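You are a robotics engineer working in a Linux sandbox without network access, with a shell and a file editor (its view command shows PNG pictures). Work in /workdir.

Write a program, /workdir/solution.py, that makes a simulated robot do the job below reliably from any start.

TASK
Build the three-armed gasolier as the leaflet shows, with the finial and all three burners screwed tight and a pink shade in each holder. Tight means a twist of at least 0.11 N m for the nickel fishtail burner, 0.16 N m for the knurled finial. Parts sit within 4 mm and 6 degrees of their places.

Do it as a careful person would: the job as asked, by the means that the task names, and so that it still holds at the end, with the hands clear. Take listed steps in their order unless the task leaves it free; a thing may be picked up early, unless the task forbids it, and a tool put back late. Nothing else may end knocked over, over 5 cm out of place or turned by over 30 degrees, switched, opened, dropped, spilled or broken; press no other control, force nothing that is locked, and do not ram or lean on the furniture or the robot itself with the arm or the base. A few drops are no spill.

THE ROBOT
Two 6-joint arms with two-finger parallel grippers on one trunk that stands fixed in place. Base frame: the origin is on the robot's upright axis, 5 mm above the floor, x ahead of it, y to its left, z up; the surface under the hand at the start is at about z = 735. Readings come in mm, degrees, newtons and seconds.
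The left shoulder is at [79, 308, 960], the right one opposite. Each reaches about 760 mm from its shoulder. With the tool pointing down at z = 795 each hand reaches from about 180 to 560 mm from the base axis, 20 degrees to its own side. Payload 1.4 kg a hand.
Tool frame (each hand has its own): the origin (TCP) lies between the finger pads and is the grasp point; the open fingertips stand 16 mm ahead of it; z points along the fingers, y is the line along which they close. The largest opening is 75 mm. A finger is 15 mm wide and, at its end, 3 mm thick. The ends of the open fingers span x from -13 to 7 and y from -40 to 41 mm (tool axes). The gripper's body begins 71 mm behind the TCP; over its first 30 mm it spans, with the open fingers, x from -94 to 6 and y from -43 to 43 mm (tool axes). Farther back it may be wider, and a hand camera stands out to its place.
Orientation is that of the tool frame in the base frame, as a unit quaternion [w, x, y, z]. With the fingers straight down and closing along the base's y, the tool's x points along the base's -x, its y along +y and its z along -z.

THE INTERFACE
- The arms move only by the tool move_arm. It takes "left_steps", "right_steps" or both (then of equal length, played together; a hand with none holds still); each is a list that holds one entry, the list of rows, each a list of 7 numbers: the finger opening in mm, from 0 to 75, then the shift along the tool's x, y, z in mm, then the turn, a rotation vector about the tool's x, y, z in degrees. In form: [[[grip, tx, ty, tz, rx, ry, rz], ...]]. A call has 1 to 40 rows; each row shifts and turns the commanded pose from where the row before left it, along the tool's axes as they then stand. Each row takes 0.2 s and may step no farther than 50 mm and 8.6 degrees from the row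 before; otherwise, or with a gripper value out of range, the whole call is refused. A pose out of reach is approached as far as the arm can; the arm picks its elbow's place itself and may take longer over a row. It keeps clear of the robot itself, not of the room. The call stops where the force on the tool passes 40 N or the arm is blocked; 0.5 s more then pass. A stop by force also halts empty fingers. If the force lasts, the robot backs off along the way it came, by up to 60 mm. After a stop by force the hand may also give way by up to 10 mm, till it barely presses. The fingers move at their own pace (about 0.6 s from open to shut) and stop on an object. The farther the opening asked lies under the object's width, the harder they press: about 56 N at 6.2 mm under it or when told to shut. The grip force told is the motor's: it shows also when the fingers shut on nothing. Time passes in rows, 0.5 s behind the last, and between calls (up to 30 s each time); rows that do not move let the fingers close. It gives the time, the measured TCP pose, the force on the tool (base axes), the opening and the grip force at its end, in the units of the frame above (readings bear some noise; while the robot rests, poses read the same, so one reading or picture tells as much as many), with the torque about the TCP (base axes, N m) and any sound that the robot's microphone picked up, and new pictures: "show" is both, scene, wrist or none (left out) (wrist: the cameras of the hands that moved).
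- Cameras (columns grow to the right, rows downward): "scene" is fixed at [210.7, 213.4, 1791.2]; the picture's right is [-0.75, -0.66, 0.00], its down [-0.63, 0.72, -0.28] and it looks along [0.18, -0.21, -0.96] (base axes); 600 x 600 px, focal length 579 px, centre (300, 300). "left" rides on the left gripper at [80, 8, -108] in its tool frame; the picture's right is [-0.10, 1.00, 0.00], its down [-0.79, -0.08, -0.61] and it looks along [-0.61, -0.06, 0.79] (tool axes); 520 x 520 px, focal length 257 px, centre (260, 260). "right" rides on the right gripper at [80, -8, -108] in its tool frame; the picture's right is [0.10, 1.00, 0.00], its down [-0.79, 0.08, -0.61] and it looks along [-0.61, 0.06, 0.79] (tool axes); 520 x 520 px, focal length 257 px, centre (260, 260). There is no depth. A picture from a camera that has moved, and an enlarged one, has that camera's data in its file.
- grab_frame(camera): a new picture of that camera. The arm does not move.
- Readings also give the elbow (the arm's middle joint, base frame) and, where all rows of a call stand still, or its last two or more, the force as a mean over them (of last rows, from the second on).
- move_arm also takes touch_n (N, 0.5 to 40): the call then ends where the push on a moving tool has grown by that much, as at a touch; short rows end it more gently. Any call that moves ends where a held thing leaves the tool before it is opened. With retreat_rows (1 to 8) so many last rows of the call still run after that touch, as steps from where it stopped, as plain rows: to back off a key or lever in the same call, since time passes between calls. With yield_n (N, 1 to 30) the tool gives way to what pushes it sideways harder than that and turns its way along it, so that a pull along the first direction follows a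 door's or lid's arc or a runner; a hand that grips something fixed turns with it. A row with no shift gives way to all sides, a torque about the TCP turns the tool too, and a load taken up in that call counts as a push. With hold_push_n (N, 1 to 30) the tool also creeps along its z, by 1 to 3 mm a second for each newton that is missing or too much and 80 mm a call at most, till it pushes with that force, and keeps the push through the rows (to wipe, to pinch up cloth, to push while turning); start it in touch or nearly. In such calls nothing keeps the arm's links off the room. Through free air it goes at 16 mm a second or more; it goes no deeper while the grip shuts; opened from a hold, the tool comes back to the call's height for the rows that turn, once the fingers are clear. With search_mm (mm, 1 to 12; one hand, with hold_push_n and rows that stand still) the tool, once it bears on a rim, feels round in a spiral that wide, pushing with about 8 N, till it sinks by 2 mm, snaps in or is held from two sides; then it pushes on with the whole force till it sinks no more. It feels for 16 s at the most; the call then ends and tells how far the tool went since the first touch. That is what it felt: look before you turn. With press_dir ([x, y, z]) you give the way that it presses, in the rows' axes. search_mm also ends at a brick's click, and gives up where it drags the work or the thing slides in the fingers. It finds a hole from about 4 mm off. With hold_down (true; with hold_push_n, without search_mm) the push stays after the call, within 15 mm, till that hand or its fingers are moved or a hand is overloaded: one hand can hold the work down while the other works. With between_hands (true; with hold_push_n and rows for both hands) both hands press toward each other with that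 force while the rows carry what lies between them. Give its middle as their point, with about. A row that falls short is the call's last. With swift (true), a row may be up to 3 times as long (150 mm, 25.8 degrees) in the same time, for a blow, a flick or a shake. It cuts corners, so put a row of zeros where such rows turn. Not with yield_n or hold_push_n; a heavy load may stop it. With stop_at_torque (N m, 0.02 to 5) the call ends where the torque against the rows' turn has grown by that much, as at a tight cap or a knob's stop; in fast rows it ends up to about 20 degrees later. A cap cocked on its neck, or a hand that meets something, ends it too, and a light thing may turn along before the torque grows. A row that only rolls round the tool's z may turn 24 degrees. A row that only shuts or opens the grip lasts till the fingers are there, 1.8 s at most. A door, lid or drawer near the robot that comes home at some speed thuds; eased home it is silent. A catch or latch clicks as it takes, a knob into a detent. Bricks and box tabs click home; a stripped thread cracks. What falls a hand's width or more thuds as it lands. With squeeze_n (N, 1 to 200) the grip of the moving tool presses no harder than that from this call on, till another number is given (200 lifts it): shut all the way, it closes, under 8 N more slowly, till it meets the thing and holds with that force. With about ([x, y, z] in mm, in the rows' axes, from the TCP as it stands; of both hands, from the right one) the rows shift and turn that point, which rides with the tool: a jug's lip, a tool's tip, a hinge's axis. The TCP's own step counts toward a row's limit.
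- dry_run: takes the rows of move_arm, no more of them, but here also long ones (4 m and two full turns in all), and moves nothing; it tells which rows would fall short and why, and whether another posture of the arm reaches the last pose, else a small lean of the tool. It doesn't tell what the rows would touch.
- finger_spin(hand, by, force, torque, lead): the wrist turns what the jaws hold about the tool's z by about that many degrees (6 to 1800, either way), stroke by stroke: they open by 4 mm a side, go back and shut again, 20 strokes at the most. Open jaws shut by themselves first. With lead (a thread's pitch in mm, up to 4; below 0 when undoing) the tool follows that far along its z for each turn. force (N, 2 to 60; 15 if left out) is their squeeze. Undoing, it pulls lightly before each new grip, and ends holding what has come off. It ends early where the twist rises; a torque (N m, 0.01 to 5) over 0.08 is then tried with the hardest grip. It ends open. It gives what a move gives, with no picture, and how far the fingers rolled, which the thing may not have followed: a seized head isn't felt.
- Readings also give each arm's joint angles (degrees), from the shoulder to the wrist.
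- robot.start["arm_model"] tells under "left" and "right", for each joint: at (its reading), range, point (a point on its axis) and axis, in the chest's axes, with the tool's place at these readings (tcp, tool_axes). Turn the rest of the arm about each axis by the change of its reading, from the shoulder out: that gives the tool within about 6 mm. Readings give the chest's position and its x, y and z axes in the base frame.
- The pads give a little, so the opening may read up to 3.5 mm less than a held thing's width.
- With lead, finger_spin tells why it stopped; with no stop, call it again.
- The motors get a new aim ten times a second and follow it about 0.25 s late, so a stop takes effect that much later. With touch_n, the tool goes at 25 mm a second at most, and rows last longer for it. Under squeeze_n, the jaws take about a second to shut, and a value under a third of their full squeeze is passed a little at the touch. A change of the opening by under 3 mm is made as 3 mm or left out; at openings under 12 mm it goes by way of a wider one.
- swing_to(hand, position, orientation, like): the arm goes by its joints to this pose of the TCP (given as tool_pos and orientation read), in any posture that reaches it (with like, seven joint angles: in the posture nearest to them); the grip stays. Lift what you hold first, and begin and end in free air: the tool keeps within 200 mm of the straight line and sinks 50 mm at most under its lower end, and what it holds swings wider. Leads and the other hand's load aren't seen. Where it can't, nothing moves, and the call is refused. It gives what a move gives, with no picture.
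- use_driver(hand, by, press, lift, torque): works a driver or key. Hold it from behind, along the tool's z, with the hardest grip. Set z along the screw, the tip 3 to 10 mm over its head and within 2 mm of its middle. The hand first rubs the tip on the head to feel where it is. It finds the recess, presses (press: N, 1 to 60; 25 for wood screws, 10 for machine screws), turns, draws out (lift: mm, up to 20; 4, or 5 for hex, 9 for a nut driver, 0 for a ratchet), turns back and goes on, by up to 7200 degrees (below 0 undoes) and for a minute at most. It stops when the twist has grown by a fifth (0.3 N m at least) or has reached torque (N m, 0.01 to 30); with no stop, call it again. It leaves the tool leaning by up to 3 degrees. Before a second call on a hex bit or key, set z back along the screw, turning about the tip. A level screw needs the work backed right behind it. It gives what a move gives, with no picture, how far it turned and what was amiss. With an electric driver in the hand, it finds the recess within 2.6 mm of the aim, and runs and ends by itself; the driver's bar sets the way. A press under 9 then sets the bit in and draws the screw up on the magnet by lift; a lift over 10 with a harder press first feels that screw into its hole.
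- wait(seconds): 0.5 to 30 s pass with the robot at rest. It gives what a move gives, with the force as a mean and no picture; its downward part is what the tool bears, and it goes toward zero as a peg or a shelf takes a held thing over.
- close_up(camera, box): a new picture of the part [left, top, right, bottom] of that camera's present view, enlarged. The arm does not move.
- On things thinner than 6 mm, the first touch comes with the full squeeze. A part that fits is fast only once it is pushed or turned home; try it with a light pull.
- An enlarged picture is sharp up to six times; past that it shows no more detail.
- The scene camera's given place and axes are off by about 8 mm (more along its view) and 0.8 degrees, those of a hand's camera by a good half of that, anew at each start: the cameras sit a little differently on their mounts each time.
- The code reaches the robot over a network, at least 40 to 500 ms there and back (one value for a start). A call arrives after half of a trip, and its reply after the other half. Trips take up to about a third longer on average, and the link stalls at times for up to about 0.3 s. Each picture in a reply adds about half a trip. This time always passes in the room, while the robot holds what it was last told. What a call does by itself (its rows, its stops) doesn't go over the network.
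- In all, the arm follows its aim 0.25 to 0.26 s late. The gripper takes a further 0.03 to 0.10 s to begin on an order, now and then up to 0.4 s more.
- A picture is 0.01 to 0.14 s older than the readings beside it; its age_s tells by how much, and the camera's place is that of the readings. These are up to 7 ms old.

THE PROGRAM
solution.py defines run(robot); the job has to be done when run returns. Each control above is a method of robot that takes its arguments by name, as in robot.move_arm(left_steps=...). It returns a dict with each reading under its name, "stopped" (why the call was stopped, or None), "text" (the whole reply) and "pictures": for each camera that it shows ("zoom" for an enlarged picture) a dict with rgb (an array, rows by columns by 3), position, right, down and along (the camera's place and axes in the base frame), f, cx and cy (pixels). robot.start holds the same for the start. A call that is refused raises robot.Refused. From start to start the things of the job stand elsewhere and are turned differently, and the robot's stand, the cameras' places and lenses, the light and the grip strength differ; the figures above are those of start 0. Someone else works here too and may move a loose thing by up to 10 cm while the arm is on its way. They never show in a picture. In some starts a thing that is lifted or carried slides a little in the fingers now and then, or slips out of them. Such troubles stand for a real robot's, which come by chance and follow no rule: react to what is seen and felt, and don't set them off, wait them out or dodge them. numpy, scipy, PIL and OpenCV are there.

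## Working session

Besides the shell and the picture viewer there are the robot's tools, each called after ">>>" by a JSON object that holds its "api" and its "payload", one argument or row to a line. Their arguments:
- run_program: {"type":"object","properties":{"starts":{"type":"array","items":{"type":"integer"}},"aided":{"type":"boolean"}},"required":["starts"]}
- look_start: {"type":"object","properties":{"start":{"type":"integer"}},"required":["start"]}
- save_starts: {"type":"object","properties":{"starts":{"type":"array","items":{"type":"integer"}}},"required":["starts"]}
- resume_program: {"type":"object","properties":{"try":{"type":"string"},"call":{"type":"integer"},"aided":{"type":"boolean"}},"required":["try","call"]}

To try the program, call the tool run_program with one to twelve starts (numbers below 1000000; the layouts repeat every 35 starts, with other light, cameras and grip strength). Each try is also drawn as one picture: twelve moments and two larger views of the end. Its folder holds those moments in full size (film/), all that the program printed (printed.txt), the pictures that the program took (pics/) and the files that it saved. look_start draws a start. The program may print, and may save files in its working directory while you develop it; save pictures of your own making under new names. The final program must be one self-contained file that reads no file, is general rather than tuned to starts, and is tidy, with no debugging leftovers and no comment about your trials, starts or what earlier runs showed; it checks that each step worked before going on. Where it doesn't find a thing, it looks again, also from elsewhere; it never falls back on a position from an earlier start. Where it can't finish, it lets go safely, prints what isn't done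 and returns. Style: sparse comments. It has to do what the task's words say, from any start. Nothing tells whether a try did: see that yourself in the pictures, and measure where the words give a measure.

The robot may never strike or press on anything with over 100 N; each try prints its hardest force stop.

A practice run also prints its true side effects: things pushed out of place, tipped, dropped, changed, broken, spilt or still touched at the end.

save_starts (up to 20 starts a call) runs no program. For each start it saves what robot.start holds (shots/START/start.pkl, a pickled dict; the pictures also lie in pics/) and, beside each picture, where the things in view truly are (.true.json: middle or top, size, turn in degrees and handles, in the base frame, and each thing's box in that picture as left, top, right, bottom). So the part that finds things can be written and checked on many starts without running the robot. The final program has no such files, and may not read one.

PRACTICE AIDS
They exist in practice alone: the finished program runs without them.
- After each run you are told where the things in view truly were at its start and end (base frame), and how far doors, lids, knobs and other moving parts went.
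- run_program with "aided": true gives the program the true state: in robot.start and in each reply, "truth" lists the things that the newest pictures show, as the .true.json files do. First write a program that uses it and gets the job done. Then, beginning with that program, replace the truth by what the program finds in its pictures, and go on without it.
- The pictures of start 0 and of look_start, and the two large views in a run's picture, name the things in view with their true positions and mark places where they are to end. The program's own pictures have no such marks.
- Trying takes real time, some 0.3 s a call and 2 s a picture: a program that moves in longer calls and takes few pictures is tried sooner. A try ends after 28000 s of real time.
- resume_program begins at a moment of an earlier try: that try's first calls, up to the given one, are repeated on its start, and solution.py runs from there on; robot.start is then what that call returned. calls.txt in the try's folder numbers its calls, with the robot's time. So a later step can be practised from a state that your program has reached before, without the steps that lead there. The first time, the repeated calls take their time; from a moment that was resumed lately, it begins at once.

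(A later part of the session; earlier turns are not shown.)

```bash
cd /workdir && cat src/skills.py
```

```text
# ---- Handling the parts.

SQUEEZE = {'stand': 200, 'arm': 200, 'cover': 200, 'finial': 200, 'holder': 40, 'burner': 200, 'shade': 30}
STAND_WEIGHT, PRESS = 11.0, 5.5
PECKS = [(r * np.cos(2.2 * i), r * np.sin(2.2 * i))
         for i, r in enumerate((0, 0, 0, 1.3, 1.3, 1.3, 0, 2, 2.3, 2.6, 3, 3))]
LEAD, TIGHT = {'finial': 1.0, 'burner': 1.25}, {'finial': 0.16, 'burner': 0.11}


def present_grasp(part):
    T = inv(part.local)
    if part.kind in ROUND:
        T = pose(rot([0, 0, np.degrees(np.arctan2(T[0, 1], T[1, 1]))])) @ T
    return part.grasp._replace(T=T)


def screwed(seat, T, degrees):
    return seat.T @ pose(rot([0, 0, -degrees]), -degrees / 360 * LEAD[seat.kind] * UP) @ inv(seat.T) @ T


class Fitter(Rig):
    def tool_for(self, part, T):
        return part.nearest(T) @ inv(part.local)

    def check_on(self, hand, thing, *more):
        """Looks whether a thing is still where it was, and at what lies round it."""
        before, was = self.world.looks, thing.T
        self.look(hand.name, thing.place, 330)
        self.inspect([thing, *more])
        if thing.parent and thing.missed <= before:
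            return miss(thing, was)[0] < 15
        if thing.seen <= before or thing not in self.world.things:
            thing.missed, thing.belief = self.world.looks, thing.belief - 0.8
            raise Trouble('the %s is not where it was' % thing.kind)
        across, above, turned = miss(thing, was)
        return np.hypot(across, above) < 15 and turned < 12

    def reach_for(self, hand, part, T, width, way=UP):
        """Brings the open fingers to either side of a part."""
        world, local = self.world, inv(part.T) @ T
        hover = HOVER + 14 * (part.kind == 'shade' and hand.solve(raised(T, HOVER + 14, way))[1] > 0)
        self.make_way(hand, T)
        self.travel(hand, raised(T, hover, way), width)
        if not self.check_on(hand, part):
            raise Trouble('the %s has moved' % part.kind)
        way_in = np.array([raised(part.T @ local, z, way) for z in (0, 15)])
        if clearance(world, hand, way_in, width, alone=True).min() < -1.5:
            raise Trouble('no room to grip the %s' % part.kind)
        for height, near_enough, most in ((hover - 12, 4, 18), (0, 1.3, 12)):
            for shake in (0.6, 0.65, 0.65):
                self.glide(hand, raised(part.T @ local, height, way), shake + 0.2 * bool(height), speed=4, rows=7)
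                self.inspect([part], [hand.name])
                off = step_to(hand.place, raised(part.T @ local, height, way) @ inv(hand.T))
                if np.linalg.norm(off[:3]) > most or np.linalg.norm(off[3:]) > 15 or part not in world.things:
                    raise Trouble('the %s has moved' % part.kind)
                if np.linalg.norm(off[:3]) < near_enough:
                    break

    def take(self, hand, part, grasp, choice):
        world = self.world
        self.reach_for(hand, part, *choice[1:])
        self.set_grip(hand, 0, squeeze_n=SQUEEZE[part.kind])
        if not -6 < hand.width - grasp.width < 6:
            self.set_grip(hand, choice.width)
            world.loosen(part, (3, 3, 3, 8, 8, 8))
            raise Trouble('the %s was not gripped' % part.kind)
        world.attach(part, hand)
        centre = apply(part.local, grasp.centre)
        part.local, part.grasp, part.match = pose(None, (0, -centre[1], 0)) @ part.local, grasp, 0.0
        world.loosen(part, (0.7, 0.5, 0.7, 1.5, 1.5, 1.5), hand.T @ pose(None, centre))

    def rise(self, hand, by=HOVER, way=UP):
        by = max((z for z in np.linspace(0, by, 9) if hand.solve(raised(hand.T, z, way))[1] > -2), default=0)
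        self.glide(hand, raised(hand.T, by, way), 0.5, speed=4, rows=1, weight=0.0)

    def pick(self, part, hand, grasp, choice):
        self.take(hand, part, grasp, choice)
        self.rise(hand, way=choice.way)
        self.feel(hand, part)
        self.inspect([part])

    def drag(self, part, hand, choice):
        """Draws a part along the table with the shut fingertips, pressing if they stand on it."""
        world, way = self.world, inward(part)
        self.reach_for(hand, part, *choice[1:])
        tips = apply(hand.T, [(0, 0, 15.5)])
        on_top = tips[0, 2] > world.ground(tips)[0] + HOOK_HOVER + 6
        T = raised(hand.T, -HOOK_HOVER if on_top else -HOOK_HOVER / 2)
        lane = np.array([raised(hand.T, mm, way) for mm in range(10, 65, 5)])
        far = 5 + 5 * np.cumprod(clearance(world, hand, lane, 0, ignore=[part], alone=True) > 2).sum()
        self.glide(hand, T, 0.5, False, 1.5, 6, -PRESS * on_top)
        self.glide(hand, raised(T, far, way), 0.5, False, 2, 2)
        world.leave(part, hand, raised(part.T, far - 5, way), (9, 9, 2, 4, 4, 0))
        self.rise(hand)
        self.check_on(hand, part)

    def feel(self, hand, part):
        """Makes sure that a part is still held, and allows for its sliding."""
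        if hand.width < 0.25 * part.grasp.width:
            raise Trouble('the %s has slipped out' % part.kind)
        self.world.slide(part, 0.06)

    def room_for(self, hand, part, goal, lift=HOVER, seat=None):
        """The tool's pose and opening for leaving a held part at a pose."""
        return choices(self.world, hand, part.kind, goal, [present_grasp(part)], lift - 10, not seat, ignore=[part])[0]

    def carry(self, hand, part, goal, lift=HOVER, seat=None):
        choice = self.room_for(hand, part, goal, lift, seat)
        if np.isinf(choice.cost):
            raise Trouble('no room to leave the %s' % part.kind)
        self.make_way(hand, choice.T)
        self.travel(hand, raised(choice.T, lift))
        self.feel(hand, part)
        return choice

    def let_go(self, hand, part, width, parent=None):
        self.world.attach(part, parent)
        self.world.loosen(part, (1, 1, 1.5, 2, 2, 2))
        self.set_grip(hand, width)

    def set_down(self, hand, part, goal):
        world = self.world
        choice = self.carry(hand, part, goal)
        self.look(hand.name, goal[:3, 3], 330)
        self.inspect([part])
        corners = apply(choice.T @ part.local, part.shape.corners)
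        T = raised(choice.T, world.ground(goal[None, :3, 3])[0] - corners[:, 2].min())
        if clearance(world, hand, raised(T, 3)[None], hand.width, part, alone=True)[0] < 0:
            raise Trouble('no room to leave the %s' % part.kind)
        self.glide(hand, raised(T, 10), rows=6)
        self.glide(hand, raised(T, -1.5), 0.5, False, 2, 5)
        self.set_grip(hand, hand.width + 6)
        self.let_go(hand, part, choice.width)
        self.rise(hand)
        world.leave(part, hand, part.nearest(goal), (4, 4, 2, 4, 4, 4))
        part.searches, part.belief, part.match = 0, 2.0, 0.45
        self.check_on(hand, part)

    def look_from_aside(self, hand, part, point):
        """Doubts how a part sits in the fingers, and brings the other camera near, across the first one's sight."""
        world, other = self.world, self.world.other(hand)
        sights = unit([point - world.cameras[h.name].place for h in self.hands])

        def cost(T):
            sight = unit(point - (T @ world.cameras[other.name].local)[:, :3, 3])
            return 2 * ((sight @ sights.T) ** 4).sum(1) + 2 * abs(sight[:, 2])

        world.slide(part, 0.5)
        with suppress(Blocked):
            self.face(other, point, 260, cost)

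    def insert(self, hand, part, seat):
        """Lines a held part up over its seat and lowers it on. Gives the opening with which to leave it."""
        world, base = self.world, seat.parent
        over = lambda height, x=0, y=0: seat.T @ pose(None, (x, y, seat.depth + height))
        for _ in range(3):
            choice = self.carry(hand, part, seat.T, seat.clear + 25, seat)
            if self.check_on(hand, base, part) and miss(part, seat.T)[2] < 15:
                break
        if seat.clear > seat.depth:
            self.glide(hand, self.tool_for(part, raised(seat.T, seat.clear + 8)), rows=6)
        for n, aside in enumerate(PECKS):
            for _ in range(3):
                self.glide(hand, self.tool_for(part, over(6)), rows=6, weight=0.0)
                if n in (2, 6) or part.match < 0.36:
                    self.look_from_aside(hand, part, over(0)[:3, 3])
                self.feel(hand, part)
                self.inspect([part, base], around=over(0)[:3, 3])
                across, _, turned = miss(part, over(6))
                log('miss', miss(part, over(0)), '%.2f' % part.match, np.sqrt(np.diag(world.covariance(part, base))))
                if across < 3 and turned < 2 and part.match > 0.36:
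                    break
                if turned > 20 or np.isinf(self.room_for(hand, part, seat.T, 25, seat).cost):
                    raise Trouble('the %s has slid in the fingers' % part.kind)
            if part.match < 0.3:
                raise Trouble('the %s cannot be made out in the fingers' % part.kind)
            self.settle(hand, self.tool_for(part, over(3, *aside)))
            self.glide(hand, self.tool_for(part, over(-2, *aside)), 0.55, False, 1.2, 1)
            self.glide(hand, self.tool_for(part, over(-2, *aside)), 0.75, False, 10, 12, -PRESS)
            world.jolt(0.3)
            log('peck', miss(part, over(0)), self.reply[hand.name + '_wrist_force'])
            if miss(part, over(0))[1] < -2.5:
                home = over(-7 if part.kind in SCREWED else -seat.depth - 2.5)
                self.glide(hand, self.tool_for(part, home), 0.6, False, 2.5, 8, 0.0)
                log('home', miss(part, seat.T), self.reply[hand.name + '_wrist_force'])
                if miss(part, over(0))[1] < -5:
                    return choice.width
        raise Trouble('the %s does not go on' % part.kind)

    def roll(self, hand, seat, start, degrees, shake=0.55, weight=0.0):
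        """Turns the tool clockwise round a screw, following its thread."""
        rows = int(abs(degrees) / (8 - 2 * shake)) + 2
        T = np.array([screwed(seat, start, a) for a in np.linspace(0, degrees, rows)])
        size = np.r_[np.full(len(T) - 1, shake), 0] * (-1.0) ** np.arange(len(T))
        self.play(hand, hand.solve(T)[0] + np.outer(size, SHAKE), weight)

    def regrip(self, hand, seat, grasp, squeeze):
        """Opens, rolls back and grips the screwed part again. Gives the tool's pose and the stroke's length."""
        world, part, before = self.world, seat.part, self.world.looks
        if hand.grip == 0:
            self.set_grip(hand, grasp.width + 12)
        world.loosen(part, (0.1, 0.1, 0.4, 0.3, 0.3, 0))
        world.jolt(0.5)
        for camera in (hand.name, world.other(hand).name, 'scene'):
            if part.seen <= before:
                self.inspect([part, seat.parent], [camera], part.place)
        across, above, turned = miss(part, seat.T)
        log('stroke', miss(part, seat.T), part.seen > before, truth_of(part.kind, part.place))
        if across > 3 or turned > 10 or above > seat.depth + 1:
            raise Trouble('the %s is not on its thread' % part.kind)
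        T, degrees = swing(world, hand, seat, raised(grasp.T, max(above, 0)))
        if degrees < 30:
            raise Trouble('no room to turn the %s' % part.kind)
        back = (rotvec(T[:3, :3] @ hand.T[:3, :3].T)[2] + 60) % 360 - 60
        self.roll(hand, seat, screwed(seat, raised(T, 1), back), -back, 0.3)
        self.glide(hand, T, 0.7, rows=6)
        self.set_grip(hand, 0, squeeze_n=squeeze)
        if abs(hand.width - grasp.width) > 3.5:
            raise Trouble('the %s was not gripped' % part.kind)
        return T, degrees

    def run_down(self, hand, seat, grasp):
        """Turns a part down its thread with a grip that slips before it can turn the stand."""
        part, heights = seat.part, []
        for stroke in range(70):
            T, degrees = self.regrip(hand, seat, grasp, 20)
            heights.append(miss(part, seat.T)[1])
            descent = degrees / 360 * LEAD[seat.kind]
            back = int(540 / degrees) + 1
            stalled = stroke > back and heights[-1 - back] < heights[-1] + 0.5
            if heights[-1] < 0.2 or stalled:
                break
            try:
                self.roll(hand, seat, T, degrees, weight=-2.5 * (stroke == 0))
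            except Slip:
                break
            log('rolled', degrees, self.reply[hand.name + '_wrist_force'], self.reply[hand.name + '_wrist_torque'])
            if hand.weight:
                self.glide(hand, screwed(seat, T, degrees), 0.55, False, rows=4, weight=0.0)
            part.local = part.local @ pose(None, -min(descent, heights[-1]) * UP)
        if heights[-1] > 2.5:
            self.back_off(hand, seat, grasp)
            raise Trouble('the %s does not run down its thread' % part.kind)

    def back_off(self, hand, seat, grasp):
        """Undoes a part by a stroke, in case it sits cocked on its thread."""
        T, degrees = self.regrip(hand, seat, grasp, 200)
        self.set_grip(hand, grasp.width + 12)
        self.roll(hand, seat, T, degrees)
        self.set_grip(hand, 0)
        self.roll(hand, seat, screwed(seat, T, degrees), -degrees)

    def screw_tight(self, hand, seat, grasp):
        """Turns on by degrees, with the full grip, till the wrist feels well over the twist that is asked."""
        world, tight, twists = self.world, TIGHT[seat.kind], [0, 0]
        stand = world.one('stand')
        was = stand.T
        while len(twists) < 70:
            (T, degrees), angle = self.regrip(hand, seat, grasp, 200), 0
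            with suppress(Slip):
                while angle < degrees:
                    angle = min(angle + (11 if twists[-1] > 0.4 * tight else 18), degrees)
                    self.glide(hand, screwed(seat, T, angle), 0.6, False, 12, 6)
                    twists.append(seat.T[:3, 2] @ self.reply[hand.name + '_wrist_torque'])
                    felt = np.convolve(twists, np.ones(3) / 3, 'valid')
                    if felt[-1] > 0.6 * tight:
                        world.jolt(1)
                        self.inspect([stand], [hand.name])
                    log('twist', twists[-1].round(2), miss(stand, was), truth_of(seat.kind, seat.place))
                    enough = (felt > tight + 0.02).sum()
                    if felt[-1] > tight + 0.065 or enough > 5 or enough and miss(stand, was)[2] > 4:
                        print('The %s is tight at %.2f N m.' % (seat.kind, felt.max()))
                        return self.set_grip(hand, hand.width + 14)
            twists.append(twists[-1])
        raise Trouble('the %s does not get tight' % seat.kind)

    def move_stand(self, site):
        world, stand = self.world, self.world.one('stand')
        T = np.array([stand.T @ turn @ g.T for g in grasps('stand') for turn in spins(15)])
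        shift = step_to(np.zeros(3), inv(stand.T) @ site)
        stops = [stand.T @ about(np.zeros(3), share * shift) @ inv(stand.T) for share in (0.5, 1)]
        costs = np.array([rate_poses(world, hand, T, [30], HOVER)[0]
                          + sum(rate_poses(world, hand, stop @ T, [30], HOVER, ignore=[stand])[0] for stop in stops)
                          for hand in self.hands])
        if np.isinf(costs.min()):
            raise Trouble('no room to grip the stand')
        hand = self.hands[costs.min(1).argmin()]
        self.take(hand, stand, grasps('stand')[0], Choice(0, T[costs.min(0).argmin()], 30))
        self.glide(hand, self.tool_for(stand, raised(stand.T, 5)), 0.6, False, 1, 8, STAND_WEIGHT)
        self.glide(hand, self.tool_for(stand, raised(site, 5)), 0.75, False, 5, 10)
        log('stand', miss(stand, site), self.reply[hand.name + '_wrist_force'], truth_of('stand', stand.place))
        self.glide(hand, self.tool_for(stand, raised(site, -1)), 0.6, False, 1, 8, 0.0)
        self.let_go(hand, stand, 30)
        self.rise(hand)
        self.check_on(hand, stand)
```

```bash
cd /workdir && cat src/plan.py
```

```text
# ---- Planning: by which hands, grasps and stops on the table a part gets to its seat.

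Grasp = namedtuple('Grasp', 'T centre width cost angle')
Choice = namedtuple('Choice', 'cost T width way', defaults=[UP])
Step = namedtuple('Step', 'hand grasp goal last cost')
HOVER, HOOK_HOVER = 40.0, 8.0
TIPPING = {'finial': (45, 28, 27), 'burner': (52, 36, 12), 'shade': (60, 45, 8),
           'holder': (46, 42, 72), 'cover': (45, 40, 72)}


class Seat(Node):
    """Where a part belongs; depth is how far it slides on."""

    def __init__(self, kind, parent, local, depth):
        super().__init__(local, parent)
        self.kind, self.depth, self.part, self.done, self.tries = kind, depth, None, False, 0
        self.clear = SHAPES['burner'].high[2] if kind == 'shade' else depth


def grasp_family(centre, width, reaches, angles, yaw=0, lean=0):
    """Reaches say how far the fingertips pass the gripped point, each with its cost."""
    return [Grasp(pose(tool_rotation(yaw, angle, lean), centre) @ pose(None, (0, 0, reach - 15.5)),
                  np.array(centre, float), width, cost, angle) for reach, cost in reaches for angle in angles]


def closes(kind, grasp):
    """Whether the fingers get to the gripped place before they meet some other piece of the part."""
    x = apply(inv(grasp.T), SHAPES[kind].skin(2))
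    return all(FINGERS[s].distance(x - (0, s * grasp.width / 2, 0)).min() > -0.6 for s in (1, -1))


@lru_cache(None)
def grasps(kind):
    steep, any_way = range(-50, 61, 10), [-150, -135, *range(-120, 121, 10), 135, 150]
    if kind == 'arm':
        families = [((0, 0, 33), 14.5, [(6, 0)], steep, yaw) for yaw in (0, 180)]
        families += [((22, 0, 31.5), 8.7, [(6 - abs(lean) / 20, 3 + abs(lean) / 60)], steep[::1 + bool(lean)],
                      yaw, lean) for yaw in (0, 180) for lean in range(-75, 76, 15)]
        families += [((STUD_OUT, 0, 40), 22, [(5, 5)], steep[1::2] if yaw % 180 != 90 else any_way, yaw)
                     for yaw in range(0, 360, 30)]
        return [grasp for family in families for grasp in grasp_family(*family) if closes(kind, grasp)]
    height, width, reaches, angles = {
        'stand': (112, 5.5, [(12, 0)], steep), 'cover': (6.5, 58, [(4.3, 0), (2.3, 1.5)], [*steep, 45, -125, 130]),
        'holder': (12, 51, [(7, 0), (3, 1.5)], [*steep, -125, 130]), 'shade': (38, 57.2, [(9, 0), (3, 1.5)], any_way),
        'finial': (9, 24.1, [(5.5, 0), (2.5, 2)], any_way), 'burner': (21, 19.7, [(5, 0), (2, 2)], any_way)}[kind]
    length = SHAPES[kind].high[2]
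    reach = [(4, 3 + 3 * (kind == 'finial'))]
    by_its_ends = [grasp for yaw in (90, 270) for lean in (90, -90) if kind in SCREWED
                   for grasp in grasp_family((0, 0, length / 2), length, reach, [0], yaw, lean)]
    return grasp_family((0, 0, height), width, reaches, angles) + by_its_ends


def miss(part, T):
    """How far a part is from a pose: across, above, and in degrees."""
    step = step_to(np.zeros(3), inv(part.nearest(T)) @ part.T)
    return np.array([np.hypot(*step[:2]), step[2], np.linalg.norm(step[3:])])


def levelled(T):
    """The same pose of a round part, with its y axis level."""
    y = unit(np.cross(UP, T[:3, 2]) + [0, 1e-7, 0])
    return pose(np.column_stack([np.cross(y, T[:3, 2]), y, T[:3, 2]]), T[:3, 3])


def upward(part):
    return (part.T if part.kind == 'arm' else levelled(part.T))[2, :3]


def tipped(kind, grasp):
    """A part that is held at a flat angle is let go on the edge of its foot, and rights itself."""
    camera_side, wedge_side, most = TIPPING.get(kind, (0, 0, 0))
    angle = np.clip(grasp.angle - np.clip(grasp.angle, -wedge_side, camera_side), -most, most)
    return resting(kind, rot([0, angle, 0]), np.zeros(3)), abs(angle) / 10


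def resting(kind, R, spot):
    shape = SHAPES[kind]
    return pose(R, spot - R @ shape.middle * (1, 1, 0) - (shape.corners @ R[2]).min() * UP)


def rate_poses(world, hand, T, widths, lift, **more):
    """The cost of working at each tool pose and rising from it, and the best of some openings there."""
    margin = np.minimum(hand.solve(T)[1], hand.solve(raised(T, lift))[1] + 1)
    costs, best = np.full(len(T), np.inf), np.zeros(len(T))
    live = (margin > 2) & (T[:, 2, 2] < -0.2)
    for extra, width in enumerate(widths):
        centres, radii = hand.gripper(width)
        i = np.flatnonzero(live)
        i = i[(T[i, 2, :3] @ centres.T + T[i, 2, 3:] - radii).min(1, initial=np.inf) > world.level]
        gap = np.full(len(i), np.inf)
        for height in (0, 0.4 * lift, lift):
            if len(i):
                gap = np.minimum(gap, clearance(world, hand, raised(T[i], height), width, alone=True, **more))
                i, gap = i[gap > 0.5], gap[gap > 0.5]
        cost = 0.5 * extra + 3 / (margin[i] - 1) + 5 / gap + 2 * (1 + T[i, 2, 2])
        best[i[cost < costs[i]]], costs[i] = width, np.minimum(cost, costs[i])
        live[i[gap > 4]] = False
    return costs, best


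def choices(world, hand, kind, at, among=None, lift=HOVER, setting=False, step=15, **more):
    """For each grasp, the best tool pose at which to take or leave a part that has this pose."""
    among = among or grasps(kind)
    at, turns = (levelled(at), spins(step)) if kind in ROUND else (at, spins(360))
    lean = [tipped(kind, g) if setting and at[2, 2] > 0.99 else (np.eye(4), 0) for g in among]
    T = at @ turns @ np.array([L @ g.T for g, (L, _) in zip(among, lean)])[:, None]
    costs, widths = np.zeros((2, *T.shape[:2]))
    for width in {g.width for g in among}:
        same = np.array([g.width == width for g in among])
        rated = rate_poses(world, hand, T[same].reshape(-1, 4, 4), (min(width + 20, 75), width + 8), lift, **more)
        costs[same], widths[same] = np.reshape(rated, (2, same.sum(), -1))
    return [Choice(c.min() + extra, t[c.argmin()], w[c.argmin()])
            for c, t, w, (_, extra) in zip(costs, T, widths, lean)]


def inward(part):
    return unit(((360, np.copysign(220, part.place[1]), 0) - part.place) * (1, 1, 0))


def hooks(part):
    """Grasps of no width: the shut fingertips stand behind a part, in it or on it, to drag it inward."""
    corners, way = apply(part.T, part.shape.corners), inward(part)
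    length, found = ((part.place - corners) @ way).max(), []
    for back, cost in ((length + 9, 0), (0.8 * length, 8), (0.2 * length, 16 * (part.kind != 'holder'))):
        above = np.r_[(part.place - back * way)[:2], corners[:, 2].min() + 100]
        depth = min(part.shape.hit(apply(inv(part.T), above[None]), -part.T[None, 2, :3], np.inf)[0], 100)
        tips = above - (depth - HOOK_HOVER) * UP
        found += [g._replace(T=inv(part.T) @ g.T, centre=apply(inv(part.T), tips)) for lean in (-50, -25, 0, 25, 50)
                  for yaw in range(0, 360, 60) for g in grasp_family(tips, 0, [(0, cost)], (-24, 0, 24, 45), yaw, lean)]
    return found


def awkward_grasp(world, part, among):
    """For a part at the edge of reach: a hand, a grasp that may be askew and off the middle, and a slanting way out."""
    table = [np.array(column) for column in zip(*among)]

    def unpack(x):
        G, centres, widths, costs, _ = (column[((x[0] + 1) / 2.001 * len(among)).astype(int)] for column in table)
        skew, aside = np.minimum(500 / (widths + 1), 25), x[1] * np.where(widths > 40, 0.25 * widths, 1.5)
        R = G[:, :3, :3] @ rot(np.column_stack([x[2] * skew, x[3] * 12, x[4] * skew])) @ G[:, :3, :3].transpose(0, 2, 1)
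        G[:, :3, 3] -= centres
        G[:, :3], centres[:, 0] = R @ G[:, :3], centres[:, 0] + aside
        G[:, :3, 3] += centres
        T = G.copy()
        T[:, :3] = rot(np.outer(x[5] * 200 * (part.kind in ROUND) * (widths > 0), UP)) @ G[:, :3]
        ways = unit(np.insert(2.5 * x[6:].T, 2, 1, 1))
        return G, centres, widths, costs / 2 + (3, 2, 0, 2) @ x[1:5] ** 2, part.T @ T, ways

    def cost(x, hand):
        _, _, widths, costs, T, ways = unpack(x)
        out = np.repeat(T[:, None], 3, 1)
        out[..., :3, 3] += ways[:, None] * [[0], [0.4 * HOVER], [HOVER]]
        gap = hand.solve(out)[1] + 1
        for width in set(widths):
            same = widths == width
            room = clearance(world, hand, out[same].reshape(-1, 4, 4), width and width + 10, alone=True)
            gap[same] = np.minimum(gap[same], room.reshape(-1, 3))
        for mm in () if widths.any() else (18, 36):
            lane = clearance(world, hand, raised(T, mm, inward(part)), 0, ignore=[part], alone=True)
            gap[:, 0] = np.minimum(gap[:, 0], lane - 4)
        clash = (20 - 5 * np.minimum(gap, 0).sum(1)) * (gap.min(1) < 0)
        return costs + 8 / (np.maximum(gap.min(1), 0) + 1) - ways[:, 2] + clash

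    found = {hand: differential_evolution(cost, [(-1, 1)] * 8, [hand], maxiter=80, popsize=50, seed=world.looks,
                                          polish=False, updating='deferred', vectorized=True)
             for hand in world.hands.values() if np.linalg.norm((hand.parent.place - part.place)[:2]) < 780}
    hand = min(found, key=lambda hand: found[hand].fun, default=None)
    log('awkward', [(r.fun, r.x) for r in found.values()])
    if not hand or found[hand].fun > 25:
        return None
    G, centre, width, own, T, way = (column[0] for column in unpack(found[hand].x[:, None]))
    angle = np.degrees(np.arctan2(G[0, 2], -G[2, 2]))
    return hand, Grasp(G, centre, width, own, angle), Choice(own, T, width and width + 10, way)


def swing(world, hand, seat, held):
    """The tool pose from which the longest clear clockwise stroke round a screw begins, and its degrees."""
    T = seat.T @ spins(10)[::-1] @ held
    clear = rate_poses(world, hand, T, [36], seat.depth + 15, ignore=[seat.part])[0] < 4
    runs = [np.argmin(np.roll(clear, -i)) for i in range(len(T))]
    return T[np.argmax(runs)], 10.0 * (max(runs) - 1)


def screw_grasp(world, seat):
    """The hand and grasp that give a long stroke round a screwed part, with the tool as straight as may be."""
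    above, best = max(miss(seat.part, seat.T)[1], 0), (-np.inf, None, None, None)
    for hand in world.hands.values():
        for grasp in grasps(seat.kind):
            if abs(grasp.angle) <= 40 and not grasp.cost:
                T, degrees = swing(world, hand, seat, raised(grasp.T, above))
                if degrees > 35:
                    best = max(best, (degrees - 3 * abs(grasp.angle), hand, grasp, T), key=lambda option: option[0])
    if best[1] is None:
        raise Trouble('no room to turn the %s' % seat.kind)
    return best[1:]


def free_spots(world, part, keep_off):
    """Level places with room round them, away from some points: first for both hands, then for each."""
    x = np.stack(np.meshgrid(np.arange(TABLE_EDGE + 55, 200, 12), np.arange(-500, 400, 12), 0), -1).reshape(-1, 3)
    x, size = apply(world.room, x), min(part.shape.radius, 35 + 15 * (part.kind == 'arm'))
    x[:, 2] = world.ground(x, size + 5)
    taken = [apply(t.T, t.shape.skin(20)) for t in world.all('leaflet', 'nipple', *COUNT) if t is not part]
    taken = np.vstack(taken + [keep_off, apply(world.one('rack').T, RACK_SOCKETS.skin(20))])
    room = cKDTree(taken[:, :2]).query(x[:, :2])[0] - size
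    fit = (x[:, 2] == world.ground(x, -size - 5)) & (room > 20) & (PLATE.distance(x + 90 * UP) > 88)
    x, crowding = x[fit], 1500 / room[fit]
    reach = np.array([np.linalg.norm((x - h.parent.place)[:, :2], axis=1) for h in world.hands.values()])
    spots, near = [], np.linalg.norm(x - part.place, axis=1) / 6
    for cost in (reach.max(0), abs(reach[0] - 310) + near, abs(reach[1] - 310) + near,
                 np.maximum(reach[0] - 140, reach[1]), np.maximum(reach[0], reach[1] - 140), reach.max(0)):
        if len(x):
            spots.append(x[np.argmin(cost + crowding)])
            crowding = crowding + 200 * (np.linalg.norm(x - spots[-1], axis=1) < 45)
    return spots


def next_step(world, part, seat, keep_off, shunned, aside=False):
    """The first move of the cheapest way to the seat. Aside asks for a way that begins with a stop on the table."""
    kind, hands, among = part.kind, list(world.hands.values()), grasps(part.kind)

    def costs(at, **more):
        return np.array([[c.cost for c in choices(world, hand, kind, at, **more)] for hand in hands])

    def stop(R, spot):
        at = resting(kind, R, spot)
        more = dict(ignore=[part], extra=[Thing(kind, at)], step=30 if R[2, 2] > 0.9 else 180)
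        taking = costs(at, **more)
        leaving = costs(at, setting=True, **more) if R[2, 2] > 0.9 and kind in TIPPING else taking
        return at, taking, leaving + (R[2, 2] < 0.9) + 3 * (kind == 'arm' or kind in SCREWED and R[2, 2] > 0.9)

    own = 3 + np.array([[g.cost + sum(0.5 + 2 * np.exp(-4 * np.sum((g.T - old.T)[:3, :3] ** 2))
                                      for h, p, old in shunned if h is hand and p.kind == kind)
                         for g in among] for hand in hands])
    never = np.full(own.shape, np.inf)
    seated = costs(seat.T, lift=seat.clear + 15, ignore=[part, seat.part], extra=[Thing(kind, seat.T)])
    nodes, spots = [(part.T, costs(part.T), never), (seat.T, never, seated)], None
    lying = min(rest_turns(kind), key=lambda R: np.linalg.norm(R[2] - upward(part)))
    if kind in ('finial', 'shade') and lying[2, 2] < 0.9:
        lying = rest_turns(kind)[1]
    for enough in (9.5, 15, np.inf):
        links = np.array([[taking + own + leaving for _, _, leaving in nodes] for _, taking, _ in nodes])
        links[0, 1] += np.inf if aside else 0
        links[0, 2:][[(miss(part, at) < (30, 30, 25)).all() for at, _, _ in nodes[2:]]] = np.inf
        to_go = np.where(np.arange(len(nodes)) == 1, 0, np.inf)
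        for _ in range(3):
            to_go = np.minimum(to_go, (links.min((2, 3)) + to_go).min(1))
        total = links[0] + to_go[:, None, None]
        if total.min() < enough:
            node, hand, grasp = np.unravel_index(total.argmin(), total.shape)
            return Step(hands[hand], among[grasp], nodes[node][0], node == 1, total.min())
        if spots is None:
            spots = free_spots(world, part, keep_off)
            yaws = range(0, 360, 90) if kind == 'arm' else [0]
            nodes += [stop(rot([0, 0, a]) @ rest_turns(kind)[0], spot) for spot in spots for a in yaws]
        elif lying[2, 2] < 0.9 and enough < np.inf:
            nodes += [stop(rot([0, 0, a]) @ lying, spot) for spot in spots[:3] for a in range(0, 360, 45)]
    return None


def stand_site(world, seats):
    """A pose for the stand at which the hands can work straight down on every screw, and few parts are in the way."""
    stand, room = world.one('stand'), world.room
    sites = np.array([stand.T] + [pose(rot([0, 0, a]) @ stand.T[:3, :3], apply(room, (x, y, 0)))
                                  for x in range(-100, 90, 15) for y in range(-75, 76, 15) for a in range(-60, 61, 15)])
    screws = apply(sites, [apply(inv(stand.T), s.place) for s in seats if s.kind in SCREWED])
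    reach = np.min([np.linalg.norm((screws - h.parent.place)[..., :2], axis=2) for h in world.hands.values()], 0)
    ahead, moved = apply(inv(room), screws)[..., 0], np.linalg.norm(sites[:, :3, 3] - stand.T[:3, 3], axis=1)
    over = np.stack([reach - 445, 235 - reach, TABLE_EDGE + 70 - ahead, ahead - 150, 250 - screws[..., 0]])
    costs = (np.maximum(over, 0) ** 2).sum((0, 2)) / 150 + moved / 150 + 2 * (moved > 0)
    costs += 1 - sites[:, :3, 0] @ stand.T[:3, 0]
    foot = np.vstack([stand.shape.corners[::5], apply(world.one('nipple').local, SHAPES['nipple'].corners)])
    costs[1:] += 1000 * (world.ground(apply(sites[1:], foot), 8).max(1) > world.level)
    for part in world.loose():
        apart = np.linalg.norm((sites[:, :3, 3] - part.place)[:, :2], axis=1) - part.shape.radius
        costs += 6 * (apart < 85) if part.kind == 'arm' else np.clip((150 - apart) / 60, 0, 1)
    return sites[costs.argmin()]


def seats_of(stand):
    """All seats, in the leaflet's order."""
    arms = [Seat('arm', stand, S, SOCKET_TOP - SOCKET_FLOOR) for S in SOCKETS]
    hub, cup = SOCKET_FLOOR + BLOCK_TOP, STUD_FLOOR + HOLDER_FLOOR
    on_rod = [Seat(kind, stand, pose(None, z * UP), ROD_TOP - z)
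              for kind, z in (('cover', hub), ('finial', hub + COVER_TOP))]
    on_studs = [('holder', STUD_FLOOR, STUD_TOP - STUD_FLOOR), ('burner', cup, STUD_TOP - cup), ('shade', cup, 12)]
    return arms + on_rod + [Seat(kind, arm, pose(None, (STUD_OUT, 0, z)), depth)
                            for kind, z, depth in on_studs for arm in arms]
```

```bash
cd /workdir && cat src/motion.py
```

```text
# ---- Moving. The soft joints stick; shaking the aim to and fro lets them slide to where they are meant to be.

SHAKE = np.array([0.7, 1.7, -1.5, 1.0, 1.0, 1.2])
JOINT_SAG = np.array([0, -0.04, -0.23, 0.09, 0, 0])
JOINT_GIVE = np.degrees(1e-3 / np.array([80, 80, 80, 10, 10, 10]))  # degrees to the N mm


class Trouble(Exception):
    """A step did not go as planned."""


class Slip(Trouble):
    """The fingers have lost their hold."""


class Blocked(Trouble):
    """There is no clear way; nothing has moved."""


def clearance(world, hand, T, width, load=None, ignore=(), extra=(), alone=False):
    """The room that is left round an arm, and round what it holds, at each of some tool poses."""
    centres, radii = hand.gripper(width)
    tips = np.flatnonzero(centres[:, 2] > 0)
    if load:
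        skin = apply(load.local, load.shape.skin(load.shape.radius / 3))
        centres, radii = np.vstack([centres, skin]), np.r_[radii, np.ones(len(skin))]
    links, sizes = hand.balls(hand.solve(T)[0])
    X, r = np.concatenate([apply(T, centres), links[:, 4:]], 1).astype('f4'), np.r_[radii, sizes[4:]]
    gap = np.minimum(X[..., 2] - world.ground(X, 3) - r, 40)
    if alone:
        gap[:, tips] *= 6  # fingertips may come close to the table
    wide = np.flatnonzero(radii > 12)
    gap[:, wide] = np.minimum(gap[:, wide], np.linalg.norm(X[:, wide, None] - links[:, None, :5], axis=3).min(2)
                              - radii[wide] - sizes[0])
    solids = [(t.shape, t.T) for t in world.things + list(extra)
              if t is not load and t not in ignore and t.kind not in BOARDS]
    solids += [(RACK_SOCKETS, world.one('rack').T)] + [(s, np.eye(4)) for s in TRUNK]
    low, high, room = X.min((0, 1)), X.max((0, 1)), world.room
    for shape, at in solids + [(s, room) for s in FURNITURE]:
        middle = apply(at, shape.middle)
        if np.linalg.norm(middle - np.clip(middle, low, high)) < shape.radius + 80:
            x = (X - at[:3, 3].astype('f4')) @ at[:3, :3].astype('f4')
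            out = np.abs(x - shape.middle.astype('f4')) - (shape.high - shape.middle).astype('f4')
            near = np.maximum(np.maximum(out[..., 0], out[..., 1]), out[..., 2]) < gap + r
            if near.any():
                gap[near] = np.minimum(gap[near], shape.distance(x[near]) - r[np.nonzero(near)[1]])
    if alone:
        return gap.min(1)
    other = world.other(hand)
    (a, ra), (b, rb) = other.gripper(other.width), other.balls()
    a, ra = np.vstack([apply(other.T, a[::3]), b]), np.r_[ra[::3] + 15, rb]
    apart = cdist(X[:, ::2].reshape(-1, 3), a) - ra
    return np.minimum(gap.min(1), (apart.min(1).reshape(len(X), -1) - r[::2] - 10).min(1))


def fill_in(joints, step):
    legs = [np.linspace(a, b, int(np.abs((b - a) * (1, 1, 1, 0.6, 0.5, 0.35)).max() / step) + 2)[1:]
            for a, b in zip(joints, joints[1:])]
    return np.vstack([joints[0]] + legs)


def find_path(world, hand, goal, width):
    """Joint angles on a clear way to a tool pose. What the hand holds stays low and over the table."""
    load, rng = world.held(hand), np.random.default_rng(world.looks)
    start, end, ends = hand.joints, hand.solve(goal)[0], np.array([hand.T, goal])
    tight = np.maximum(clearance(world, hand, ends, width, load), (-np.inf, -1)) - 2
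    least = np.minimum(tight * np.where(tight < 0, (1.3, 1), 1), 3.5)

    def lifted(T, z):
        for inward in range(0, 200, 20):
            q, margin = hand.solve(pose(None, inward * unit((hand.parent.place - T[:3, 3]) * (1, 1, 0)))
                                   @ raised(T, max(0, z - T[2, 3])))
            if margin > 1 or q[2] > 70:
                break
        return np.clip(q, Q_LOW + hand.offset + 1, Q_HIGH + hand.offset - 1)

    def sidestep(T):
        T = np.array([[raised(raised(T, mm, way), z) for mm, z in ((12, 0), (25, 0), (50, 0), (50, 30), (50, 60))]
                      for way in unit(np.column_stack([rng.normal(size=(40, 2)), rng.uniform(0, 1.2, 40) ** 2]))])
        gaps = clearance(world, hand, T.reshape(-1, 4, 4), width, load).reshape(T.shape[:2])
        return T[np.minimum(gaps, 15).sum(1).argmax(), 2]

    def ways():
        heights = ends[:, 2, 3].min() + np.array([25, 50, 75, 100, 130, 160, 200, 250])
        yield [start, end]
        yield from ([start, lifted(ends[0], z), lifted(goal, z), end] for z in heights)
        a, b = map(sidestep, ends)
        for a, b in (a, goal), (ends[0], b), (a, b):
            yield from ([start, lifted(a, 0), lifted(a, z), lifted(b, z), lifted(b, 0), end] for z in heights[1::2])
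        for n in range(200):
            a, b = (lifted(pose(None, rng.normal(size=3) * (n % 2) * 40) @ T, T[2, 3] + rng.uniform(0, 60 + n))
                    for T in ends)
            via = (a + b) / 2 + rng.normal(size=6) * (1, 1, 1, 1, 1, 2) * (4 + n / 10)
            yield [start, a, np.clip(via, Q_LOW + 8, Q_HIGH - 8), b, end]

    best = -np.inf, None
    for n, way in enumerate(ways()):
        T = hand.poses(fill_in(way, 1.5))
        near = np.linalg.norm(T[:, None, :3, 3] - ends[:, :3, 3], axis=2)
        gap, x = clearance(world, hand, T, width, load), apply(inv(world.room), T[:, :3, 3])[:, 0]
        spare = (gap - np.minimum((tight + 0.15 * near).min(1), 22)).min()
        if load:
            spare = min(spare, (x.min() + 8 - min(x[0], x[-1], TABLE_EDGE + 60)) / 4)
        if spare > best[0] and (gap > np.minimum((least + 0.1 * np.maximum(near - 40, 0)).min(1), 7)).all():
            best = spare, way
        if best[0] > -max(n - 6, 0) ** 0.6:
            break
    if best[1] is None:
        raise Blocked('no clear way for the %s hand' % hand.name)
    return best[1]


class Rig:
    """The robot, and what it knows."""

    def __init__(self, robot):
        self.robot, self.world, self.reply = robot, World(), robot.start
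        self.world.read(robot.start)
        self.hands = list(self.world.hands.values())
        for hand in self.hands:
            hand.aim, hand.grip, hand.sag, hand.parked = self.reading(hand), 75.0, JOINT_SAG, False

    def reading(self, hand):
        w, x, y, z = self.reply[hand.name + '_orientation']
        return pose(Rotation.from_quat([x, y, z, w]).as_matrix(), self.reply[hand.name + '_tool_pos'])

    def call(self, control, **arguments):
        try:
            self.reply = getattr(self.robot, control)(**arguments)
        except self.robot.Refused as refusal:
            raise Trouble(str(refusal))
        self.world.read(self.reply)
        return self.reply['stopped']

    def aim_afresh(self, hand):
        """Rows count from the commanded pose, which is unknown after a stop; this sets it to where the hand is."""
        hand.aim, hand.weight, hand.sag = self.reading(hand), 0.0, JOINT_SAG
        with suppress(Trouble):
            self.call('swing_to', hand=hand.name, **{name: list(self.reply[hand.name + key]) for name, key in (
                ('position', '_tool_pos'), ('orientation', '_orientation'), ('like', '_joint angles'))})

    def play(self, hand, joints, weight=None, **options):
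        """Sends the arm through these true joint angles, one row each."""
        joints = [q - hand.error(q - hand.offset) for q in joints]
        weight = hand.weight if weight is None else weight
        weights = np.interp(range(len(joints)), (-1, min(4, len(joints) - 1)), (hand.weight, weight))
        give = np.outer(weights, np.cross(hand.axes, hand.local[:3, 3] - hand.points)[:, 2] * JOINT_GIVE)
        rows, hand.weight = [], weights[-1]
        for T in arm_frames(hand.name, np.clip(joints + hand.sag + give, Q_LOW, Q_HIGH))[2]:
            whole = step_to(np.zeros(3), inv(hand.aim) @ T)
            for left in range(1 + int(max(np.linalg.norm(whole[:3]) / 49, np.linalg.norm(whole[3:]) / 8.5)), 0, -1):
                step = step_to(np.zeros(3), inv(hand.aim) @ T) / left
                rows.append([hand.grip, *step[:3].round(1).tolist(), *step[3:].round(2).tolist()])
                hand.aim = hand.aim @ pose(rot(rows[-1][4:]), rows[-1][1:4])
        hand.parked = False
        for first in range(0, len(rows), 40):
            stopped = self.call('move_arm', **{hand.name + '_steps': [rows[first:first + 40]]}, **options)
            held_back = 'out of reach' in self.reply['text']
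            if stopped or held_back:
                break
        short = joints[-1] - hand.q
        failed = stopped or np.abs(short).max() > (3 if held_back else 8)
        if failed or held_back:
            log('HELD BACK', short, [l for l in self.reply['text'].split('\n') if 'out of reach' in l])
            self.aim_afresh(hand)
        if failed:
            raise (Slip if 'left the tool' in str(stopped) else Trouble)(stopped or 'the %s arm fell short' % hand.name)
        return short * (not held_back)

    def set_grip(self, hand, width, **options):
        hand.grip = float(np.clip(width, 0, 75))
        if self.call('move_arm', **{hand.name + '_steps': [[[hand.grip] + [0] * 6]]}, **options):
            self.aim_afresh(hand)

    def travel(self, hand, goal, width=None):
        world, opening = self.world, hand.width
        if width is not None and (width < opening or clearance(world, hand, hand.T[None], width)[0] > 3):
            hand.grip = opening = float(width)
        joints = fill_in(find_path(world, hand, goal, opening), 0.25)
        T = hand.poses(joints)
        turns = np.linalg.norm(rotvec(T[:-1, :3, :3].transpose(0, 2, 1) @ T[1:, :3, :3]), axis=1)
        rows = np.maximum(np.linalg.norm(np.diff(T[:, :3, 3], axis=0), axis=1) / 36, turns / 7.5)
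        from_ends = np.minimum(np.cumsum(rows), np.cumsum(rows[::-1])[::-1])
        time = np.cumsum(rows * np.maximum(1, 2.5 - from_ends))
        self.play(hand, joints[1 + np.searchsorted(time, np.linspace(0, time[-1], int(time[-1]) + 2)[1:])])
        if width not in (None, hand.grip):
            self.set_grip(hand, width)

    def glide(self, hand, goal, shake=0.8, free=True, speed=6.0, rows=10, weight=None):
        """Goes straight to a tool pose and settles there. Free means that nothing is touched."""
        start = hand.T
        step = step_to(np.zeros(3), inv(start) @ goal)
        n = int(max(np.linalg.norm(step[:3]), 2 * np.linalg.norm(step[3:])) / speed) + 1
        shares = np.minimum(np.arange(1, n + rows + 2) / n, 1)
        joints, margin = hand.solve(np.array([start @ about(np.zeros(3), s * step) for s in shares]))
        if margin[-1] < -3:
            raise Trouble('out of reach')
        size = np.r_[np.full(n, shake), np.linspace(shake, min(shake, 0.3), rows), 0]
        short = self.play(hand, joints + np.outer(size * (-1.0) ** np.arange(len(size)), SHAKE), weight)
        if free and shake > 0.6:
            hand.sag = hand.sag + short - 0.7 * np.clip(short, -0.3, 0.3)
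            if np.abs(hand.sag - JOINT_SAG).max() > 0.9:
                log('SAG', hand.name, 10 * hand.sag)
                self.aim_afresh(hand)

    def settle(self, hand, goal):
        for near_enough in (0.6, 0.7, 0.8, 1, 1):
            self.glide(hand, goal, rows=12)
            log('off', (hand.T - goal)[:3, 3], 10 * (hand.solve(goal)[0] - hand.joints), 10 * hand.lash, 10 * hand.sag)
            if np.linalg.norm((hand.T - goal)[:2, 3]) < near_enough:
                break

    def look(self, camera, centre=None, size=None, box=None):
        """Studies a new picture: the whole view, or enlarged to show so many mm round a point."""
        world = self.world
        if centre is not None:
            whole, X = self.lenses[camera], apply(inv(world.cameras[camera].T), centre)
            if not whole.shows(X):
                return None
            side = int(np.clip(size * whole.f / X[2], whole.size / 6, whole.size))
            corner = np.clip(whole.pixels(X) - side / 2, 0, whole.size - side).astype(int)
            box = [*corner.tolist(), *(corner + side).tolist()] if side < 0.9 * whole.size else None
        reply = self.robot.close_up(camera=camera, box=box) if box else self.robot.grab_frame(camera=camera)
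        view = world.view(camera, *reply['pictures'].values())
        view.study()
        return view

    @cached_property
    def lenses(self):
        return {name: Picture(p['rgb'], p['f'], (p['cx'], p['cy'])) for name, p in self.robot.start['pictures'].items()}

    def inspect(self, things, cameras=('scene',) + HANDS, around=None):
        """Looks closely at some things with each camera that has a fair sight of them."""
        world = self.world
        for name in sorted(cameras, key=lambda name: np.linalg.norm(world.cameras[name].place - things[0].place)):
            points = np.vstack([apply(t.T, t.shape.skin(t.shape.radius / 4)) for t in things])
            points = points if around is None else points[np.linalg.norm(points - around, axis=1) < 95]
            view = View(world, world.cameras[name], self.lenses[name])
            if view.unhidden(points, [t for t in world.things if t not in things]).mean() > 0.35:
                middle = (points.min(0) + points.max(0)) / 2
                across = (points - middle) @ turning(UP, unit(middle - view.camera.place))[:, :2]
                self.look(name, middle, max(2.2 * np.linalg.norm(across, axis=1).max() + 30, 130))

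    def face(self, hand, point, distance, cost=None, height=110):
        """Takes a hand to where its camera sees a point from about that distance."""
        world, rng, n = self.world, np.random.default_rng(self.world.looks), 4000
        outward = point - hand.parent.place
        heading = np.degrees(np.arctan2(outward[1], outward[0]))
        R = (rot(np.outer(heading + rng.uniform(-30, 30, n), UP)) @ rot(np.outer(rng.uniform(-60, 20, n), (0, 1, 0)))
             @ rot(np.outer(rng.uniform(-130, 130, n), UP)) @ rot(np.outer(rng.uniform(-35, 35, n), (0, 1, 0)))
             @ tool_rotation(0))
        mount, far = world.cameras[hand.name].local, distance * rng.uniform(0.85, 1.5, n)
        rays = unit(np.column_stack([rng.uniform(-0.6, 0.6, n), rng.uniform(-0.75, -0.35, n), np.ones(n)]))
        T = np.tile(np.eye(4), (n, 1, 1))
        T[:, :3, :3], T[:, :3, 3] = R, point - (R @ apply(mount, rays * far[:, None])[..., None])[..., 0]
        (q, margin), eyes = hand.solve(T), (T @ mount)[:, :3, 3]
        costs = (np.linalg.norm((q - hand.joints) * (1, 1, 1, 0.5, 0.5, 0.4), axis=1) / 150 + far / distance
                 + (cost(T) if cost else unit(point - eyes)[:, 2]))
        order = [i for i in np.argsort(costs) if margin[i] > 5 and T[i, 2, 3] > world.level + height][:150]
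        things = [t for t in world.things if t.shape.distance(apply(inv(t.T), point)) > 15]
        order = np.array(order)[clearance(world, hand, T[order], 75) > 30] if order else ()
        for i in islice((i for i in order if world.in_sight(eyes[i], point[None], things, [world.other(hand)])[0]), 3):
            with suppress(Blocked):
                return self.travel(hand, T[i], 75)
        raise Blocked('no place to look from')

    def scan(self, camera, points):
        """Looks over those of these points on the table that a camera can see. Gives the others."""
        world = self.world
        view = View(world, world.cameras[camera], self.lenses[camera])
        steep = unit(points - view.camera.place)[:, 2] < (-0.2 if camera == 'scene' else -0.45)
        left = steep & view.unhidden(points, world.all('leaflet', 'stand', 'shade'))
        hidden = points[~left]
        while left.any():
            apart = cdist(*[unit(points[left] - view.camera.place)] * 2)
            together = apart * np.linalg.norm(points[left] - view.camera.place, axis=1)[:, None] < 160
            best = np.argmax(together.sum(1) * together[:, apart.sum(1).argmax()])
            self.look(camera, points[left][best], 400)
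            left[left] = ~together[best]
        return hidden

    def take_stock(self):
        """Looks over the table, and from nearer where that is not enough, till every part is known."""
        world = self.world
        grid = np.stack(np.meshgrid(range(TABLE_EDGE + 15, 330, 40), range(-560, 560, 40), 20), -1).reshape(-1, 3)
        grid = apply(world.room, grid)
        grid, world.hints, visited = grid[world.at_work(grid)], world.hints[-3:], [np.zeros(3)]
        self.scan('scene', grid)
        unseen = self.scan('right', self.scan('left', grid))
        for _ in range(16):
            for thing in world.loose() + world.all('stand'):
                if thing in world.things and thing.belief < 1.3:
                    self.inspect([thing])
            if not any(map(world.lacking, COUNT)):
                return
            unseen = unseen if len(unseen) else grid
            leads = [t.place for t in world.loose() if t.belief < 1.3 and world.lacking(t.kind)]
            leads += [point for kind, point in world.hints if world.lacking(kind)]
            leads = np.array([point for point in leads if cdist([point], visited).min() > 40])
            places = leads if len(leads) else unseen
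            visited.append(places[(cdist(places, places) < 110).sum(1).argmax()])
            unseen = unseen[np.linalg.norm(unseen - visited[-1], axis=1) > 45]
            hand = min(self.hands, key=lambda h: np.linalg.norm(h.parent.place - visited[-1]))
            with suppress(Trouble):
                self.make_way(hand)
                self.face(hand, visited[-1], 270, height=170)
                self.look(hand.name, visited[-1], 300)
                unseen = self.scan(hand.name, unseen)

    def wake(self):
        """Finds the boards, which give the frame for everything else on the table."""
        world = self.world
        views = [world.view(name, self.robot.start['pictures'][name]) for name in HANDS + ('scene',)]
        for view in views[:2]:
            view.find_fingers()
        for turn in (0, 25, -50):
            if turn:
                for hand in self.hands:
                    self.play(hand, [hand.joints + (0, 0, 0, 0, 0, turn)])
                views = [world.view(name, self.robot.grab_frame(camera=name)['pictures'][name])
                         for name in world.cameras]
            if world.find_boards(views):
                for view in views:
                    view.study()
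                return
        raise Trouble('the parts boards are not to be seen')

    def park(self, hand, busy=None):
        """Takes a hand to its own side, where it watches the stand, clear of the other hand's next pose."""
        world, other, stand = self.world, self.world.other(hand), self.world.one('stand')

        def outline(hand, T):
            ends = apply(T, [(0, 0, 0), (90, 0, -110), (-90, 0, -70), (-44, 0, -200)])
            return np.concatenate([ends, hand.balls(hand.solve(T)[0])[0][:, 6::2]], 1)

        def crowding(T):
            if busy is None:
                return np.zeros(len(T))
            taken = outline(other, np.array([busy, raised(busy, 70)])).reshape(-1, 3)
            return np.maximum(170 - cdist(outline(hand, T).reshape(-1, 3), taken).reshape(len(T), -1).min(1), 0)

        def cost(T):
            ends = outline(hand, T)[:, :4]
            return (np.maximum(330 - np.linalg.norm((ends - stand.place)[..., :2], axis=2).min(1), 0)
                    + np.maximum(290 - (SIDE[hand.name] * ends[..., 1]).min(1), 0)
                    + 0.3 * abs(T[:, 2, 3] - world.level - 220) + 2 * crowding(T)) / 30

        if stand and not world.held(hand) and not (hand.parked and crowding(hand.T[None])[0] < 30):
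            distance = np.linalg.norm(stand.place - (290, 430 * SIDE[hand.name], 1080))
            self.face(hand, stand.place + 50 * UP, 0.85 * distance, cost, 170)
            hand.parked = True

    def make_way(self, hand, T=None):
        try:
            self.park(self.world.other(hand), T)
        except Blocked:
            with suppress(Blocked):
                self.park(hand)
                self.park(self.world.other(hand), T)
```

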